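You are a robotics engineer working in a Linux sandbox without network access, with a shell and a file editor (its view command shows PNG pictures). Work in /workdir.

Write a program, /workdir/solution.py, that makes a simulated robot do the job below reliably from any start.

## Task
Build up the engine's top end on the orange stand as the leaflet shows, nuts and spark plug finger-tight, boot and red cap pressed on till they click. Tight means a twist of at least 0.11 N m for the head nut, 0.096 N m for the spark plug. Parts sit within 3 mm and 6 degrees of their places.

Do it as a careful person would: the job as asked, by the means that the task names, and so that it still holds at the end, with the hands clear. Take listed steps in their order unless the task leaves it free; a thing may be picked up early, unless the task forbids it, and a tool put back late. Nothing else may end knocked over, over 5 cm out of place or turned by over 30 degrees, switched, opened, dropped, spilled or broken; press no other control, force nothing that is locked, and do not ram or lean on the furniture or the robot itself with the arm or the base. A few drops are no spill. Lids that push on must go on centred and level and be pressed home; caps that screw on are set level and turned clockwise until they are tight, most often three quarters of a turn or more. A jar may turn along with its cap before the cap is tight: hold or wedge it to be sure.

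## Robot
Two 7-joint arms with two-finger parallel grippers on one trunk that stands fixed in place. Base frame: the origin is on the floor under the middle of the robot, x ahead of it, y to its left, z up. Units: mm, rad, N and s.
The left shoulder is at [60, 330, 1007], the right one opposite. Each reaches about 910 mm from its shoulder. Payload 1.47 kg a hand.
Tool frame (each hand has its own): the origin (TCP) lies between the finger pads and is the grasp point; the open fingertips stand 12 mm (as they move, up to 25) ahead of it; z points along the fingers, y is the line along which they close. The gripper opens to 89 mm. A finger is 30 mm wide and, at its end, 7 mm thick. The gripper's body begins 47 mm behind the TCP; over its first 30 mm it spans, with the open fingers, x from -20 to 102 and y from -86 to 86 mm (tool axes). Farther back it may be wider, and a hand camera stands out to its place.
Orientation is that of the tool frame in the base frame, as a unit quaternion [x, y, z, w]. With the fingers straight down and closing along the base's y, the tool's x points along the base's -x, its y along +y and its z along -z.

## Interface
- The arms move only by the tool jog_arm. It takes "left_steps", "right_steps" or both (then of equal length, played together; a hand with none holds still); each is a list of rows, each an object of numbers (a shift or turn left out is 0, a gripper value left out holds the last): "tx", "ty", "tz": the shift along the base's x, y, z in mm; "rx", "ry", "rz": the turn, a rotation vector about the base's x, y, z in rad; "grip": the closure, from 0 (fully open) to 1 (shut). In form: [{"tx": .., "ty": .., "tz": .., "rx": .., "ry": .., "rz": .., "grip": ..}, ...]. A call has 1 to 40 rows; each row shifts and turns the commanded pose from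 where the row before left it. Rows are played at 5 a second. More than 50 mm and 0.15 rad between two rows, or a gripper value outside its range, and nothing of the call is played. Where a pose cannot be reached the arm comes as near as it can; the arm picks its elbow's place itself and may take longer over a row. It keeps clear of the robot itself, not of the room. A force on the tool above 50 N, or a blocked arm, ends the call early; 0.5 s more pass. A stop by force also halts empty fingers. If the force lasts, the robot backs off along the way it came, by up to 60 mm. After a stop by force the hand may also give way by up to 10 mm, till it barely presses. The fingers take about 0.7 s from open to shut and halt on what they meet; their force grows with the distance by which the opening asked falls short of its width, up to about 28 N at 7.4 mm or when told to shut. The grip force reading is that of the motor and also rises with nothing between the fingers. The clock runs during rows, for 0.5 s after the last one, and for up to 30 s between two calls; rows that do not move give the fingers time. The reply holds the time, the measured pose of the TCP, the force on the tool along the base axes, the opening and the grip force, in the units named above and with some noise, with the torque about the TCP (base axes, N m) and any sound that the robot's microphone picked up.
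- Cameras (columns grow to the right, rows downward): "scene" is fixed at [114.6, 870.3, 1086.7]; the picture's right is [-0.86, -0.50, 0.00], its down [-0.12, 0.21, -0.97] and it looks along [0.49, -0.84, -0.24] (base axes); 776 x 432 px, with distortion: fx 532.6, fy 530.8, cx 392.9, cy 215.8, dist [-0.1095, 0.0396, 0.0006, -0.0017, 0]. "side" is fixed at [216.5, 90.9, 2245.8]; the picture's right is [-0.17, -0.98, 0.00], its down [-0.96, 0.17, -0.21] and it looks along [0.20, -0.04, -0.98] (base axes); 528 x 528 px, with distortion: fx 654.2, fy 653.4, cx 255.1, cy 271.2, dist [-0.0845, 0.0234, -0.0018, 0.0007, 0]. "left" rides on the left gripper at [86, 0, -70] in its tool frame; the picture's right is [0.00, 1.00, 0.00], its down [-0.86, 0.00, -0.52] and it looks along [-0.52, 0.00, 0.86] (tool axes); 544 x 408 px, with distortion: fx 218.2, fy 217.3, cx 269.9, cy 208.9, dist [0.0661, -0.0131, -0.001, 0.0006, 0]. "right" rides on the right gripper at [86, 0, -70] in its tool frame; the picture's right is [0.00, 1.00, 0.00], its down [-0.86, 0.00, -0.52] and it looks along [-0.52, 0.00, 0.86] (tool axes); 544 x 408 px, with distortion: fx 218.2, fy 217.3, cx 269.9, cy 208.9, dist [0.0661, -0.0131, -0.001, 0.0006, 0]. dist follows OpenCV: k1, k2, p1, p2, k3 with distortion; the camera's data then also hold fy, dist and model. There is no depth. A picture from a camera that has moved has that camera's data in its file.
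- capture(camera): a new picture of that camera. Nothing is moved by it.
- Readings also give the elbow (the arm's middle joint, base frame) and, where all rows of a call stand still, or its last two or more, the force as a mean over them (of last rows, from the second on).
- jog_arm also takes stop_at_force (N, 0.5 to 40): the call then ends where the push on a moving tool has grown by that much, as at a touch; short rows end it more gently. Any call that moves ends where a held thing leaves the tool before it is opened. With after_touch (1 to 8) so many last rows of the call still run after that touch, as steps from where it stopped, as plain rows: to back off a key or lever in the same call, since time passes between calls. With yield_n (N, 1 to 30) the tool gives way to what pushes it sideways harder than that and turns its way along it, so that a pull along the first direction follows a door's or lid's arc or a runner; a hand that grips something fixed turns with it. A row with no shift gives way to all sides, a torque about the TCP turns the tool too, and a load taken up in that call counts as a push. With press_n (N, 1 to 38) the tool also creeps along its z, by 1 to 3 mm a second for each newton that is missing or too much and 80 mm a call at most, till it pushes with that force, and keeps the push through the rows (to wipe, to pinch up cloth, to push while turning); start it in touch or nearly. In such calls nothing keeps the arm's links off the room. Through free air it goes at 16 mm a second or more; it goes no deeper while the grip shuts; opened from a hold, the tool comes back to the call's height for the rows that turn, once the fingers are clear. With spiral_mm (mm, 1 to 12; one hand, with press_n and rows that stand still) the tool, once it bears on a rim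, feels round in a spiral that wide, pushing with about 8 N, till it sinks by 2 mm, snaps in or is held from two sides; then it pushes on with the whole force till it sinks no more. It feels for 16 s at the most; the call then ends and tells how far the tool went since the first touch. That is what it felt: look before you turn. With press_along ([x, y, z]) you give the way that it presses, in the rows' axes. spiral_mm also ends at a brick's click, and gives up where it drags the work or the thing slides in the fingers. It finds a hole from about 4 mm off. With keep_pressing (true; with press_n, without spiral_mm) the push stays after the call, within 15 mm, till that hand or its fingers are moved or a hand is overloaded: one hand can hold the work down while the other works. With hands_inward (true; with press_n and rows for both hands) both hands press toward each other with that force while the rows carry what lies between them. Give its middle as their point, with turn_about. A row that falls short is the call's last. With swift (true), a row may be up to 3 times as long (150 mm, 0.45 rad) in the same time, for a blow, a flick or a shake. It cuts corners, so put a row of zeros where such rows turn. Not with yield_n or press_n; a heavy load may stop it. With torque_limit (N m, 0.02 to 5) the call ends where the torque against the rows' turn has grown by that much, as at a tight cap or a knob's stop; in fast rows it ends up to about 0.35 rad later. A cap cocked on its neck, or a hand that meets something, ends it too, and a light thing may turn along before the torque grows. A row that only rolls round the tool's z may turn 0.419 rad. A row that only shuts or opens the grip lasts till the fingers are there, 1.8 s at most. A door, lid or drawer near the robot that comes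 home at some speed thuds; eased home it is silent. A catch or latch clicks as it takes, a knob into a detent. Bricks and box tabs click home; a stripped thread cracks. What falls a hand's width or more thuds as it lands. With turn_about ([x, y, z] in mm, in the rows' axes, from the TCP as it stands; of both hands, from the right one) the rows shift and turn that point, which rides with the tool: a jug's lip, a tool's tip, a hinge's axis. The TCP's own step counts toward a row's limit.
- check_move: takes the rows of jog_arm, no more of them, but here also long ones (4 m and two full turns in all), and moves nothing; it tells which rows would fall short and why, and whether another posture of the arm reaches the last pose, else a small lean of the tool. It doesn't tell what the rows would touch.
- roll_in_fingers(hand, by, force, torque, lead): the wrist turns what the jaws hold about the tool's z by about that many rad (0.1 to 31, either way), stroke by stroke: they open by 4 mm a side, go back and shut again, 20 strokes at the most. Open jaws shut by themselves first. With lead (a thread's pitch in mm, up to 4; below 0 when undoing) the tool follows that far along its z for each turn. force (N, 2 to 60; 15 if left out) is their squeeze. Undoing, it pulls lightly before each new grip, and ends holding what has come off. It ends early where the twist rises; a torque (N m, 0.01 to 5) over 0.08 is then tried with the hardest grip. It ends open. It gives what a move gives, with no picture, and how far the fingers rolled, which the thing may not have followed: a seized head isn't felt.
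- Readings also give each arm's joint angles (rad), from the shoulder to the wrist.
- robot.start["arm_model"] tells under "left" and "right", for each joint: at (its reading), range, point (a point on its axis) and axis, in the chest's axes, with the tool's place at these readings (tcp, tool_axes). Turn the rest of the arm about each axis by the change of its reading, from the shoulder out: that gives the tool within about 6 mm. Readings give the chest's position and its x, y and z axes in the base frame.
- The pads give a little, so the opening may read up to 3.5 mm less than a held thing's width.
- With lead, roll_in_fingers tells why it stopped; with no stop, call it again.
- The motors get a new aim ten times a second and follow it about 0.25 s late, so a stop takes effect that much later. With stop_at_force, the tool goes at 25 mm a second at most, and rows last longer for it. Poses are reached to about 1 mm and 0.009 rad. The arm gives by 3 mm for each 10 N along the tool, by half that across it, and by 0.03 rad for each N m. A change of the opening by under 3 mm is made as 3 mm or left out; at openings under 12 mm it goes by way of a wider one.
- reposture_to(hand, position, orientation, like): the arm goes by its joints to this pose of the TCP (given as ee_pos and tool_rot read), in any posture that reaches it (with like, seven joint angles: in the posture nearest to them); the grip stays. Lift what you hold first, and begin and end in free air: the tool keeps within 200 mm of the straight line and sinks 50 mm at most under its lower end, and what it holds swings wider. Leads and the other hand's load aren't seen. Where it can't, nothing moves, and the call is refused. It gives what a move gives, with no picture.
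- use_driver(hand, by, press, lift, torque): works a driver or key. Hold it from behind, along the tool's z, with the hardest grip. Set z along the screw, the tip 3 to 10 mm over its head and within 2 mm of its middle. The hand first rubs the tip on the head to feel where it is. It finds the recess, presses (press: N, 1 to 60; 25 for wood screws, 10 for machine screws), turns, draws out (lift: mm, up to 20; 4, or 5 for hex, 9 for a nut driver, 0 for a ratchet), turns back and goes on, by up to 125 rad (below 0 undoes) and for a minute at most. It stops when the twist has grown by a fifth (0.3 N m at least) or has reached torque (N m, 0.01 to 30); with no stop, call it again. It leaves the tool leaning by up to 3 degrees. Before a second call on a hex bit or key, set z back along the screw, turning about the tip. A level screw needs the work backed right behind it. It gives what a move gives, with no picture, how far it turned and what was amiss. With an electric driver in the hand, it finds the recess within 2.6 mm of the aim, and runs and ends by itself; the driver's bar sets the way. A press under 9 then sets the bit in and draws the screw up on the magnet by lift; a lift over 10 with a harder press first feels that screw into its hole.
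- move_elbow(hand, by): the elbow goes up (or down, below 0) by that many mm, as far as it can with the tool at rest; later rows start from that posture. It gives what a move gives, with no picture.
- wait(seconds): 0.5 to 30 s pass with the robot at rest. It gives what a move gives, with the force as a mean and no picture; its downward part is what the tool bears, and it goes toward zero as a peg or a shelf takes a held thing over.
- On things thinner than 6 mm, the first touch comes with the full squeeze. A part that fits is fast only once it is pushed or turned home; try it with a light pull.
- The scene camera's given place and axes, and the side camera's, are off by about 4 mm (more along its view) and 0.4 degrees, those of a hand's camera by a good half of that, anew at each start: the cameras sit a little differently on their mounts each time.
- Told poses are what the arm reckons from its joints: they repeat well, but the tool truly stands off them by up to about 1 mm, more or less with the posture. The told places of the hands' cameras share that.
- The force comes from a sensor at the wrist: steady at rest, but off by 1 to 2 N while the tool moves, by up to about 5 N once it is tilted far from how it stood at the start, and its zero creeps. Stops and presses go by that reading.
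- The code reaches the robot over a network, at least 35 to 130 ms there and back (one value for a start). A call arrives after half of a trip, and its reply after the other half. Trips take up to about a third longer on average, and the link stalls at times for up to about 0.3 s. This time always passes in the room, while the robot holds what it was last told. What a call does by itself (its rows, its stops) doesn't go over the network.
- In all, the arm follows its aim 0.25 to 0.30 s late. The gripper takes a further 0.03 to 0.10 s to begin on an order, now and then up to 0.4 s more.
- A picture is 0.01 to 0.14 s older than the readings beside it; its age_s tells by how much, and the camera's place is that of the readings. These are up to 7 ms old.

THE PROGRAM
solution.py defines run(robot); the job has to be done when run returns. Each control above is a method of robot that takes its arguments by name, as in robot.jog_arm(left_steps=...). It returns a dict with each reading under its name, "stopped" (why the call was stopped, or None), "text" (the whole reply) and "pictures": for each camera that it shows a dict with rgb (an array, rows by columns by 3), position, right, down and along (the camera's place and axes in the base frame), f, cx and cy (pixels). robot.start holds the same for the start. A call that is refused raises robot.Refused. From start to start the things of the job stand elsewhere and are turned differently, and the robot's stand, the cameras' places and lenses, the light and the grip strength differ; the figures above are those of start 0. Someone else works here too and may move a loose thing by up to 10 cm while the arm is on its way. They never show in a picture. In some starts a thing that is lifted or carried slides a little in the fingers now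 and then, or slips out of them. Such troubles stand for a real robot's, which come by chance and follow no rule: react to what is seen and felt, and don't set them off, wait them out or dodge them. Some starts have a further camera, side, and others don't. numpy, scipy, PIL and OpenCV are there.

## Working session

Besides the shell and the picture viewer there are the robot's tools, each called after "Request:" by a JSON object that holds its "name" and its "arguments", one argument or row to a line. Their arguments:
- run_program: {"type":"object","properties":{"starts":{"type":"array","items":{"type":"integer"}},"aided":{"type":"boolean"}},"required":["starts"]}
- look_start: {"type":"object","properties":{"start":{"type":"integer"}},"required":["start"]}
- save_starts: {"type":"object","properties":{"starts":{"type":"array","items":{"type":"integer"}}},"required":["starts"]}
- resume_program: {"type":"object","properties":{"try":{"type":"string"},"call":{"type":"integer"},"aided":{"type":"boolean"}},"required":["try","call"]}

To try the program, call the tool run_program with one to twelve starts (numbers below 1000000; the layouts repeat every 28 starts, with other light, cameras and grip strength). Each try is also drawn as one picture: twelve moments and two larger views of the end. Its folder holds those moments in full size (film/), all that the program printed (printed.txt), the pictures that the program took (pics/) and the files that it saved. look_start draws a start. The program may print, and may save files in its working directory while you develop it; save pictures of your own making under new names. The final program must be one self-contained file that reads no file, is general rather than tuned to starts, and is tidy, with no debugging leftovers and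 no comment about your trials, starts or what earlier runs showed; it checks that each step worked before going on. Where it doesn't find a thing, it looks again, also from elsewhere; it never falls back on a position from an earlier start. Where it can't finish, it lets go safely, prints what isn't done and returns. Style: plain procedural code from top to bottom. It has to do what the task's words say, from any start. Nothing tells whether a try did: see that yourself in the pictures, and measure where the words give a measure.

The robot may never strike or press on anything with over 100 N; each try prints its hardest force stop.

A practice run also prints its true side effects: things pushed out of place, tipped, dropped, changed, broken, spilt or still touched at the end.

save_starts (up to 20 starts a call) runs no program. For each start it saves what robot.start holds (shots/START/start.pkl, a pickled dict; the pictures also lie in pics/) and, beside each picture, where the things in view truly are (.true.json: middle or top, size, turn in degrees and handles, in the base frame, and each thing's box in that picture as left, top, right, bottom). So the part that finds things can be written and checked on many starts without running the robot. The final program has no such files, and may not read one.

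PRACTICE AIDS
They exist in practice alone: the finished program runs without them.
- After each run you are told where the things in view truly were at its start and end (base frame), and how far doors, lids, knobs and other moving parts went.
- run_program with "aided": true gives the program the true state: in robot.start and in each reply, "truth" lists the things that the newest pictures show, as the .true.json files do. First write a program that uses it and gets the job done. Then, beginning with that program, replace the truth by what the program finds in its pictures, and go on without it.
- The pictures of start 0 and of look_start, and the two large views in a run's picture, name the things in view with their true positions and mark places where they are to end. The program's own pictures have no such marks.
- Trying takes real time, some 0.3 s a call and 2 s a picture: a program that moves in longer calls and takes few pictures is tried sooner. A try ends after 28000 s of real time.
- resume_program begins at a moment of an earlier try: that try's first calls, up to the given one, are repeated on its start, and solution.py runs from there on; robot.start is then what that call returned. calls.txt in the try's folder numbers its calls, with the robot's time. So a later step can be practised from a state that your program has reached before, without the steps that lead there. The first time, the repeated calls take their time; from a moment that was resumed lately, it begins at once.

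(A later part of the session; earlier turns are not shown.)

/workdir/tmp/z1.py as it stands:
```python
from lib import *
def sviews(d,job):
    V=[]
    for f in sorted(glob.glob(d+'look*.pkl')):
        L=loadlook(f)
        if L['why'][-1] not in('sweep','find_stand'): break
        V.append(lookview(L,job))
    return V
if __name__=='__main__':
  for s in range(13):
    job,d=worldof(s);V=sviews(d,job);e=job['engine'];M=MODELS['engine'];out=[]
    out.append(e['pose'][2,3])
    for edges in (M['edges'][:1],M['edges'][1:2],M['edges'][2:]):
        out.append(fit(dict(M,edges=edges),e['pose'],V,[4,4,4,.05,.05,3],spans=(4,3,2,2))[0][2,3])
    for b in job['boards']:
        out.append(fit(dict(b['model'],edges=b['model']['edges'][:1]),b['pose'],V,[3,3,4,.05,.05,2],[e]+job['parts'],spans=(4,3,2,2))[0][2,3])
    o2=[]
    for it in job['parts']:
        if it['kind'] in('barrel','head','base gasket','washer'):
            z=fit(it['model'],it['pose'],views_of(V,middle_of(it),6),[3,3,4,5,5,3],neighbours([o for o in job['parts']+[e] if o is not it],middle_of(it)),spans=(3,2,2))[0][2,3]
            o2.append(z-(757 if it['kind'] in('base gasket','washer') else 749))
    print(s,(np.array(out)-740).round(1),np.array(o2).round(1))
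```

```bash
cd /workdir; cat tmp/lib.py; cat tmp/p3.py; cat tmp/v.py; ls runs | tail -12; ls dev; cat dev/t_flush.py dev/t_plug.py; ls shots | tr '\n' ' '
```

```text
import sys,glob,json,pickle,time
sys.path.insert(0,'/workdir/tmp')
for _f in sorted(glob.glob('/workdir/src/[a-z]_*.py')): exec(compile(open(_f).read(),_f,'exec'))
import geo,truth as TR
np.set_printoptions(precision=2,suppress=True,linewidth=200)
def toolpose(st,h): return frame(st[h+'_ee_pos'],Rotation.from_quat(st[h+'_tool_rot']).as_matrix())
def survey_views(s,pat='runs/012_start%d/pics/0*%s.png'):
    st=geo.start(s);V=[]
    for h in HANDS:
        P=[geo.load(f) for f in sorted(glob.glob('/workdir/'+pat%(s,h)))]
        told=np.linalg.inv(toolpose(st,h))@told_eye(st['pictures'][h])
        m=true_mount(P,told,88.8);cast=np.median([colour_cast(p['rgb']) for p in P[1:]],0)
        for p in P[1:]:
            tool=told_eye(p)@np.linalg.inv(told)
            v=make_view(p,tool@m,cast,[thing('hand',tool,model(finger_solids(88.8)))]);v['rgb']=p['rgb'];v['fix']=np.linalg.inv(told)@m;V.append(v)
    return V
def draw(view,items,scale=1,box=None,others=()):
    im=view['rgb'][:,:,::-1];o=np.zeros(2)
    if box is not None:
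        c,r=box;im=cv2.getRectSubPix(np.ascontiguousarray(im),(2*r+1,2*r+1),(float(c[0]),float(c[1])));o=np.array(c)-r
    im=cv2.resize(im,None,fx=scale,fy=scale,interpolation=cv2.INTER_CUBIC);im=(255*(im/255.)**.8).astype(np.uint8)
    for it in items:
        if not it['model']['edges']: 
            for b in it['model']['solids']: cv2.polylines(im,[cv2.convexHull(((pixels(view,carry(it['pose'],b['corners']))-o+.5)*scale-.5).round().astype(np.int32))],True,(255,255,0),1)
            continue
        p=edge_points(view,it['model'],it['pose'],others)[0]
        for u in (pixels(view,carry(it['pose'],p))-o+.5)*scale-.5: cv2.circle(im,tuple(u.round().astype(int).tolist()),1 if scale>2.5 else 0,(255,0,255),-1)
    return im
def closeup(view,it,half,out=260,others=()):
    m=middle_of(it);r=int(half*218/np.linalg.norm(m-view['eye'][:3,3]))
    im=draw(view,[it],out/(2*r+1),(pixels(view,m[None])[0],r),others);return cv2.resize(im,(out,out))
def sheet(ims,cols,f='/workdir/tmp/a.png'):
    ims=list(ims)
    while len(ims)%cols: ims.append(ims[0]*0)
    cv2.imwrite(f,np.vstack([np.hstack(ims[i:i+cols]) for i in range(0,len(ims),cols)]))
NAMES={'barrel':'cylinder barrel','head':'cylinder head','base gasket':'base gasket','head gasket':'head gasket','nut':'head nut','washer':'copper washer','dowel':'hollow dowel','plug':'spark plug','boot':'plug boot','cap':'filler cap'}
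def views_from(s,files):
    st=geo.start(s%28 if s<28 else s%28);M={};V=[]
    for h in HANDS:
        P=[geo.load(f) for f in sorted(glob.glob('/workdir/runs/012_start%d/pics/0*%s.png'%(s,h)))]
        told=np.linalg.inv(toolpose(st,h))@told_eye(st['pictures'][h]);M[h]=told,true_mount(P,told,88.8),np.median([colour_cast(p['rgb']) for p in P[1:]],0)
    for f in files:
        p=geo.load(f);told,m,cast=M['left' if 'left' in f.split('/')[-1] else 'right'];tool=told_eye(p)@np.linalg.inv(told)
        v=make_view(p,tool@m,cast,[thing('hand',tool,model(finger_solids(88.8)))]);v['rgb']=p['rgb'];v['f']=f;V.append(v)
    return V
def loadlook(f):
    d=pickle.load(open(f,'rb'));d['shot']['picture']['rgb']=cv2.imdecode(d['shot']['picture']['rgb'],1);return d
def lookview(d,job=None):
    v=view_of(job or d['job'],d['shot']);v['rgb']=d['shot']['picture']['rgb'];return v
def relink(job):
    job["floor"]=free_space(job,job["boards"])["bare"]
    for k in job['parts']: k['model']=MODELS[k['kind']];k['views']=[]
    return job
def worldof(s):
    f=[f for f in sorted(glob.glob('/workdir/runs/0*_start*/world.pkl')) if int(f.split('start')[1].split('/')[0])%28==s][-1]
    return relink(pickle.load(open(f,'rb'))),f[:-9]
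def compare(s,job):
    T=TR.things(s);e,a=TR.engine(s);p=job['engine']['pose'];L=['%d E%s a%.1f'%(s,(p[:3,3]-np.r_[e,740]).round(1),wrapped(bearing(p[:3,0])-np.degrees(a)))]
    for it in job['parts']:
        k=it['kind'];m=middle_of(it)+(it['pose'][:3,0]*6 if k=='barrel' else 0);c=[t for t in T if t['name']==NAMES.get(k,k)];t=min(c,key=lambda t:np.linalg.norm(t['centre']-m)) if c else None
        tilt=np.degrees(np.arccos(it['pose'][2,2]));x=''
        if t and np.linalg.norm(m-t['centre'])<15:
            d=m-t['centre'];da=wrapped(bearing(it['pose'][:3,2])-t['yaw']+90) if k=='nut' else wrapped(bearing(it['pose'][:3,0])-t['yaw'])
            da={'barrel':da,'nut':da,'head':wrapped(2*da)/2}.get(k,wrapped(4*da)/4 if 'gask' in k else 0)
            if np.abs(d).max()>2.5: x+=' d%s'%d.round()
            if abs(tilt-t['tilt'])>6: x+=' t%d/%d'%(tilt,t['tilt'])
            if abs(da)>5: x+=' a%d'%da
        elif k in('dowel','washer','barrel','head','base gasket','head gasket'): x+=' FALSE%s'%m.round()
        elif k in('plug','boot','nut') and abs(tilt-90)>12: x+=' t%d'%tilt
        if x or it['score']<.4: L.append('%s %d%s'%(k,100*it['score'],x))
    L+=['%s%s'%(c['kind'],(c['model']['corners'].min(0)[:2]-e).round()) for c in job['clutter'] if c['kind']=='leaflet']+['boards %d'%len(job['boards'])]+['LACK '+k for k in WANTED if lacking(job,k)]
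    print(' | '.join(L))
from p1 import *
for s in map(int,sys.argv[1:]):
    try: job,d=worldof(s)
    except IndexError: continue
    job['to do']=list(STEPS);job['engine']['model']=MODELS['engine'];sim(s,job)
from lib import *
# v.py RUN [half=30] looks... : close-ups (raw / overlay) of what each look was for
def focus(d):
    job=d['job'];why=d['why'][-1];hand=d['shot']['hand'];tool=d['shot']['own'][0]['pose']
    if why=='look_again': it=d['item'];return dict(it,model=MODELS[it['kind']]),[]
    if job['load']: return dict(job['load'],pose=tool@job['load']['pose']),[]
    t=job['to do'][0];return thing(t['kind'],job['engine']['pose']@t['seat']),[job['engine']]
if __name__=='__main__':
    run='/workdir/runs/'+sys.argv[1];A=[];B=[];half=30
    for a in sys.argv[2:]:
        if a[0]=='h': half=int(a[1:]);continue
        if '_' in a: run='/workdir/runs/'+a;continue
        d=loadlook(run+'/look%03d.pkl'%int(a));v=lookview(d);it,oth=focus(d)
        b=closeup(v,it,half,240,oth);r=int(half*218/np.linalg.norm(middle_of(it)-v['eye'][:3,3]))
        A.append(cv2.resize(draw(v,[],240/(2*r+1),(pixels(v,middle_of(it)[None])[0],r)),(240,240)));cv2.putText(A[-1],a,(3,14),0,.5,(0,255,255));B.append(b)
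    n=min(len(A),6);ims=[]
    for i in range(0,len(A),n):
        pad=[A[0]*0]*(n-len(A[i:i+n]));ims+=A[i:i+n]+pad+B[i:i+n]+pad
    sheet(ims,n)
022_start29
022_start34
022_start41
022_start47
023_start31
023_start33
023_start38
023_start39
023_start45
023_start50
023_start53
023_start54
hooks.py
n.py
survey.py
t_flush.py
t_plug.py
upto.py
x0.py
x1.py
def bring_in_reach(job):
    for kind in ('washer', 'base gasket', 'head gasket'):
        item = next(i for i in job['parts'] if i['kind'] == kind)
        for k in range(4 if kind == 'washer' else 3):
            try:
                places = free_places(job, everything(job, item), 55 if 'gask' in kind else 15, 45)
                goal = {"targets": np.array([frame(p, turn('z', a)) for p in places for a in range(0, 360, 30)]), "entry": 30, "drop": 4.0, "drop cost": 0.3}
                plan = best_plan(job, item, goal)
                if not plan: print('no plan', kind); break
                pick(job, plan, goal); w = job['load']['width']; lay_down(job, goal)
                item = job['parts'][-1]; print('moved', kind, w)
            except Missed as e: print(kind, e)
    raise Failed('test')
def finish(job): pass
BARREL_TOP = DECK + BARREL
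HEAD_FOOT = BARREL_TOP
STEPS = [step("barrel", (0, 0), DECK, STUD_TOP, 8), step("head", (0, 0), HEAD_FOOT, STUD_TOP, 8),
         step("plug", (0, 0), HEAD_FOOT + 20.2, HEAD_FOOT + HEAD, 4, tight=HEAD_FOOT + 14.7),
         step("boot", (0, 0), HEAD_FOOT + 45.7, HEAD_FOOT + 74.7, 25)]
_ALL = {k: v[0] for k, v in WANTED.items()}
def lacking(job, kind):
    n = sum(t["kind"] == kind for t in job["to do"]) if kind in ('barrel', 'head', 'plug', 'boot') else _ALL[kind]
    return n - sum(item["kind"] == kind for item in job["parts"])
0 1 10 11 12 13 14 15 16 17 18 19 2 20 21 22 23 24 25 26 27 3 4 5 6 7 8 9 
```

View /workdir/start0/pics/000_side.png

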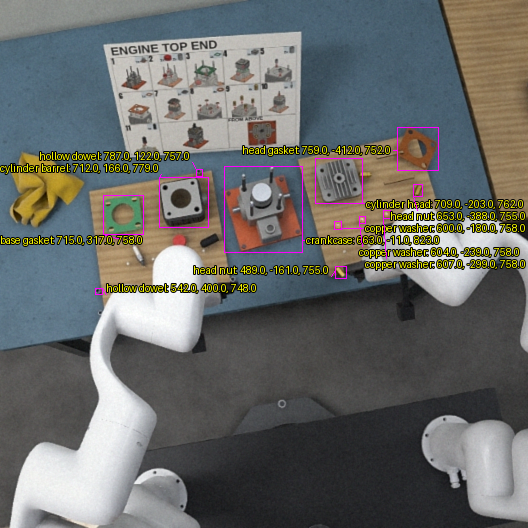

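```bash
cd /workdir; grep -E "^ *(STEP|SURVEY)" runs/023_start53/log.txt | cut -c1-80; wc -l runs/023_start53/calls.txt; ls runs/023_start53/look*.pkl | wc -l; cat tmp/p1.py; cat runs/023_start53/printed.txt | tail; ls runs/023_start53 | grep -v look | tr '\n' ' '; du -sh runs; df -h /workdir | tail -1
```

```text
 SURVEY [638.7  71.9 740.3] az-105.2 tilt0.0 59.4
 STEP 0 cap t 59.4 real 114
 STEP 1 dowel t 108.5 real 173
 STEP 2 dowel t 143.1 real 216
 STEP 3 base gasket t 167.6 real 245
 STEP 4 barrel t 203.5 real 295
 STEP 5 dowel t 233.5 real 347
 STEP 6 dowel t 258.7 real 384
 STEP 7 head gasket t 323.6 real 468
 STEP 8 head t 369.9 real 538
 STEP 9 washer t 393.8 real 575
 STEP 10 washer t 416.5 real 607
 STEP 11 washer t 444.6 real 644
 STEP 12 washer t 471.0 real 682
 STEP 13 nut t 492.5 real 711
 STEP 14 nut t 599.4 real 1011
 STEP 15 nut t 717.1 real 1345
 STEP 16 nut t 1024.6 real 2098
 STEP 17 plug t 1145.6 real 2380
 STEP 18 boot t 1241.6 real 2692
739 runs/023_start53/calls.txt
130
from lib import *
SH={'left':np.array([60,330,1007.]),'right':np.array([60,-330,1007.])}
def desc(plan,job):
    if plan is None: return 'NONE'
    p,r,sh=plan['pose'],plan['release'],SH[plan['hand']]
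    ln=lambda p:np.degrees(np.arccos(np.clip(-p[2,2],-1,1)))*np.sign(p[2,0]+1e-9)
    return '%s c%.1f ln%d/%d tw%d/%d'%(plan['hand'][0],plan['cost'],round(ln(p)),round(ln(r)),twist(sh,p),twist(sh,r))
def world(s):
    W,known=pickle.load(open(f'/workdir/tmp/w{s}.pkl','rb'))
    for k in known[1:]: k['model']=MODELS[k['kind']]
    return dict(W,parts=known[1:],shoulders=SH,banned={'left':[],'right':[]},load=None,now={h+k:v for h in HANDS for k,v in (('_ee_pos',[500,0,950]),('_tool_rot',[1,0,0,0]),('_opening',89))})
def sim(s,job):
    t0=time.time();h,shift=best_slide(job);job['engine']=dict(job['engine'],pose=shifted(job['engine']['pose'],shift));out=[f'{s} slide {h} {shift} {time.time()-t0:.1f}s']
    for task in STEPS:
        t0=time.time();plans=[best_plan(job,it,goal_of(job,task)) for it in job['parts'] if it['kind']==task['kind']];ok=[p for p in plans if p]
        plan=min(ok,key=lambda p:p['cost'],default=None)
        d=''
        if plan:
            d=' d%.0f'%max(0,-headroom(free_space(job,everything(job,plan['item'])),plan['release'][None],min(plan['width']+6,89),plan['width'])[0][0])
            job['parts']=[i for i in job['parts'] if i is not plan['item']]
        out.append('%s %s%s %d/%d'%(task['kind'],desc(plan,job),d,len(ok),len(plans))+(' %.0fs'%(time.time()-t0) if time.time()-t0>4 else ''))
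        job['engine']=dict(job['engine'],model=with_part(job['engine']['model'],task['kind'],task['tight']))
    print(' | '.join(out),flush=True)
if __name__=='__main__':
    for s in map(int,sys.argv[1:]): sim(s,world(s))
the dowel isn't where it was seen; trying again
the nut doesn't go into its place; trying again
the nut slipped out of the fingers; trying again
the fingers met something beside the nut; trying again
the nut can't be taken as it lies; trying again
the fingers met something beside the nut; trying again
the nut can't be taken as it lies; trying again
calls.txt film film.png log.txt pics printed.txt solution.py step00.pkl step01.pkl step02.pkl step03.pkl step04.pkl step05.pkl step06.pkl step07.pkl step08.pkl step09.pkl step10.pkl step11.pkl step12.pkl step13.pkl step14.pkl step15.pkl step16.pkl step17.pkl step18.pkl world.pkl 12G	runs
/dev/vda        252G   15G   67G  18% /
```

```bash
cd /workdir; cat tmp/n2.py; echo ------; cat tmp/n3.py; grep -h "board error" runs/02*/log.txt | tr '\n' ';'; cat dev/upto.py; cat tmp/c3.py
```

```text
from lib import *
D,H=pickle.load(open('nuts.pkl','rb'))
V=[]
for f,t in D:
    d=loadlook(f);v=lookview(d);c=d['job']['cameras'][d['shot']['hand']]['cast']
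    l,r,y=np.moveaxis(log_colours(v['rgb'])-c,2,0);v['L']=(l,r,y);V.append((v,t,f))
def run(prof,shade,name):
    m=round_model(prof,'brass');S=[]
    for v,t,f in V:
        v['shades']['brass']=shade(*v['L']).astype(np.float32)
        p=lying('nut',np.array(t['centre']),round(t['centre'][2])-6.5,t['yaw']-90)
        a=fit(m,p,[v],[2,2,.3,.1,.1,3],[],(4,3,2,2));b=fit(m,end_for_end(m,p),[v],[2,2,.3,.1,.1,3],[],(4,3,2,2))
        S.append((a[1],b[1],t['centre'][2]<750))
    S=np.array(S);B=S[:,2]>0
    print(name,'wood %.2f blue %.2f p10 %.2f | margin %.2f wrong %.2f'%(S[~B,0].mean(),S[B,0].mean(),np.percentile(S[:,0],10),(S[:,0]-S[:,1]).mean(),(S[:,0]<S[:,1]).mean()))
P=[(7.5,0,6),(7.5,23,6),(5,26,12),(2.5,27.5,12)]
old=lambda l,r,y:np.minimum(ramp(y,.3,.62),ramp(y-r,.15,.4))
run(P,old,'old')
S={'y':lambda l,r,y:ramp(y,-.1,.9)*1.5,'y2':lambda l,r,y:ramp(y,-.3,.7)*1.5,'y3':lambda l,r,y:ramp(y,-.3,.55)*2,'y4':lambda l,r,y:ramp(y+r*.5,-.4,.8)*1.5}
for k,s in S.items(): run(P,s,k)
for P2 in ([(7.5,0,6),(7.5,23.5,6),(6.1,23.6,12),(5,25.7,12),(2.5,27.2,12)],[(7.4,0,6),(7.4,23,6),(6,23.1,12),(4.8,25.3,12),(2.5,26.7,12)],[(7.5,0,6),(7.5,24,6),(6.1,24.1,12),(5,26.2,12),(2.5,27.7,12)]): run(P2,S['y2'],str(P2))
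------
from lib import *
D,H=pickle.load(open('nuts.pkl','rb'))
m=round_model([(7.5,0,6),(7.5,23,6),(5,26,12),(2.5,27.5,12)],'brass')
def prep(d):
    v=lookview(d);c=d['job']['cameras'][d['shot']['hand']]['cast']
    l,r,y=np.moveaxis(log_colours(v['rgb'])-c,2,0);v['shades']['brass']=(ramp(y,-.3,.7)*1.5).astype(np.float32);v['l']=l.astype(np.float32);return v
def bore(v,p):
    facing=-p[:3,2]@unit(v['eye'][:3,3]-p[:3,3])
    best=-9
    for dz in (-1,0,1):
        c,r=(sample(v['l'],pixels(v,carry(p,circle(rad,dz,sides=12))[None]))[0] for rad in (1.8,5.3))
        best=max(best,np.percentile(r,40)-c.mean())
    return facing,best
R=[]
for f,t in D:
    d=loadlook(f);v=prep(d)
    p=lying('nut',np.array(t['centre']),round(t['centre'][2])-6.5,t['yaw']-90)
    a=fit(m,p,[v],[2,2,.3,.1,.1,3],[],(4,3,2,2));b=fit(m,end_for_end(m,p),[v],[2,2,.3,.1,.1,3],[],(4,3,2,2))
    R.append((*bore(v,a[0]),*bore(v,b[0]),a[1]-b[1]))
R=np.array(R)
print('true bore facing');A=R[R[:,0]>.1];print(A[np.argsort(A[:,0])][:,[0,1,4]].T)
print('dome facing');A=R[R[:,2]>.1];print(A[np.argsort(A[:,2])][:,[2,3,4]].T)
print('side',R[(R[:,0]<=.1)&(R[:,2]<=.1),4])
for f in H:
    d=loadlook(f);v=prep(d);ld=d['job']['load'];p=d['shot']['own'][0]['pose']@ld['pose']
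    a=fit(m,p,[v],[.3,.3,3,.3,.3,.3],[],(8,6,4,3,2,2));b=fit(m,end_for_end(m,p),[v],[.3,.3,3,.3,.3,.3],[],(8,6,4,3,2,2))
    print(f[18:25],f[-7:-4],'%.2f %.2f'%(a[1],b[1]),np.array(bore(v,b[0])),(a[0]-p)[2,3].round(1),end=' | ')
  board error -0.3 740.6218970432219;  board error 2.5 737.235332514758;  board error 0.9 739.2394703724785;  board error 1.2 739.3647922129583;  board error -0.1 740.223653670622;  board error 0.6 739.5439975835716;  board error 1.0 739.2972148345686;  board error 0.9 739.5702570794452;  board error 0.2 739.4594202419664;  board error -0.3 740.5256412604691;  board error 0.6 739.5373961116474;  board error 0.5 739.5572207855815;  board error 0.8 739.4252111379651;  board error 0.3 740.2678617300446;  board error 0.2 740.1506176512438;  board error 0.0 747.6025608444431;_do = do_step
def do_step(job, task):
    if len(STEPS) - len(job['to do']) >= UPTO: raise Failed('partial test')
    _do(job, task)
def finish(job): pass
from z1 import *
for s in map(int,sys.argv[1:]):
    try: job,d=worldof(s)
    except IndexError: continue
    T=TR.things(s);V=sviews(d,job);job['to do']=STEPS;job['mistakes']=[];find_parts(job,V);L=[]
    for it in job['parts']:
        k=it['kind']
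        if k in SYMMETRY:
            t=[t for t in T if t['name']==NAMES[k]][0];near=[o for o in neighbours(job['parts']+[job['engine']],middle_of(it)) if o is not it]
            p=settled(job,k,it['pose']);r=fit(it['model'],p,it['views'],[3,3,.05,.1,.1,10],near,(4,3,2,2));tl=lambda p:np.degrees(np.arccos(min(p[2,2],1)))
            z=lambda p:carry(p,it['model']['middle'])[2]-t['centre'][2]-job['bench']+740
            if t['tilt']>1 or tl(it['pose'])>2 or tl(p)>1 or abs(z(p))>1: L.append('%s T%d free %.2f t%.0f z%.1f set %.2f t%.0f z%.1f'%(k[:6],t['tilt'],it['score'],tl(it['pose']),z(it['pose']),r[1],tl(p),z(p)))
        if k=='plug': L.append('plug %.2f t%.0f'%(it['score'],np.degrees(np.arccos(it['pose'][2,2]))))
    print(s,' | '.join(L),[k for k in WANTED if lacking(job,k)],flush=True)
    pickle.dump([dict(i,views=[]) for i in job['parts']],open(f'parts{s}.pkl','wb'))
```

```bash
cd /workdir; for f in runs/0*/log.txt; do grep -B1 -H "slipped out" $f | grep -v "^--" | paste - - | sed -E 's#runs/##; s#/log.txt.# #g; s/ +/ /g; s/ F \[[^]]*\]//; s/ J \[[^]]*\]//; s/Mz [-0-9.]+//' | cut -c1-200; done
```

```text
017_start8 .129 l j15 [538.4 377.2 890.6] ln0 tw-33  op 0.0 heard: thud | stopped in row 8 (left hand): the held thing left the tool	runs/017_start8 ## the dowel slipped out of the fingers; trying aga
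017_start8 .564 l j18 [559.3 -14. 873. ] ln5 tw45  op 0.0 stopped in row 8 (left hand): the held thing left the tool	runs/017_start8 ## the washer slipped out of the fingers; trying again
021_start13 .104 r j4 [ 470. -293. 799.] ln0 tw-94  op 12.4 stopped in row 3 (right hand): the held thing left the tool	runs/021_start13 ## washer the washer slipped out of the fingers
021_start22 .128 l j4 [624.8 492.1 790.5] ln0 tw32  op 9.9 stopped in row 3 (left hand): the held thing left the tool	runs/021_start22 ## washer the washer slipped out of the fingers
021_start24 .103 r j4 [ 468.1 -282.3 787.1] ln0 tw-101  op 10.4 stopped in row 3 (right hand): the held thing left the tool	runs/021_start24 ## washer the washer slipped out of the fingers
022_start34 .116 l j14 [611.1 106.7 963.8] ln0 tw23  op 0.0 heard: thud | stopped in row 12 (left hand): the held thing left the tool	runs/022_start34 ## the head slipped out of the fingers; trying ag
023_start31 .708 l j19 [542.5 44.3 819.7] ln0 tw-105  op 0.0 stopped in row 1 (left hand): the held thing left the tool	runs/023_start31 ## the nut slipped out of the fingers; trying again
023_start31 .721 l j19 [531.9 -85.2 840.8] ln12 tw-38  op 0.0 stopped in row 5 (left hand): the held thing left the tool	runs/023_start31 ## the nut slipped out of the fingers; trying again
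023_start45 .354 r j15 [651.5 -0.3 946.3] ln1 tw-44  op 78.8 stopped in row 13 (right hand): the held thing left the tool	runs/023_start45 ## the head gasket slipped out of the fingers; trying again
023_start50 .120 l j15 [635. 277. 954.4] ln0 tw-5  op 0.0 heard: thud | stopped in row 11 (left hand): the held thing left the tool	runs/023_start50 ## the dowel slipped out of the fingers; trying aga
023_start53 .812 r j19 [ 579.7 -217.6 811. ] ln6 tw-37  op 0.0 stopped in row 17 (right hand): the held thing left the tool	runs/023_start53 ## the nut slipped out of the fingers; trying again
```

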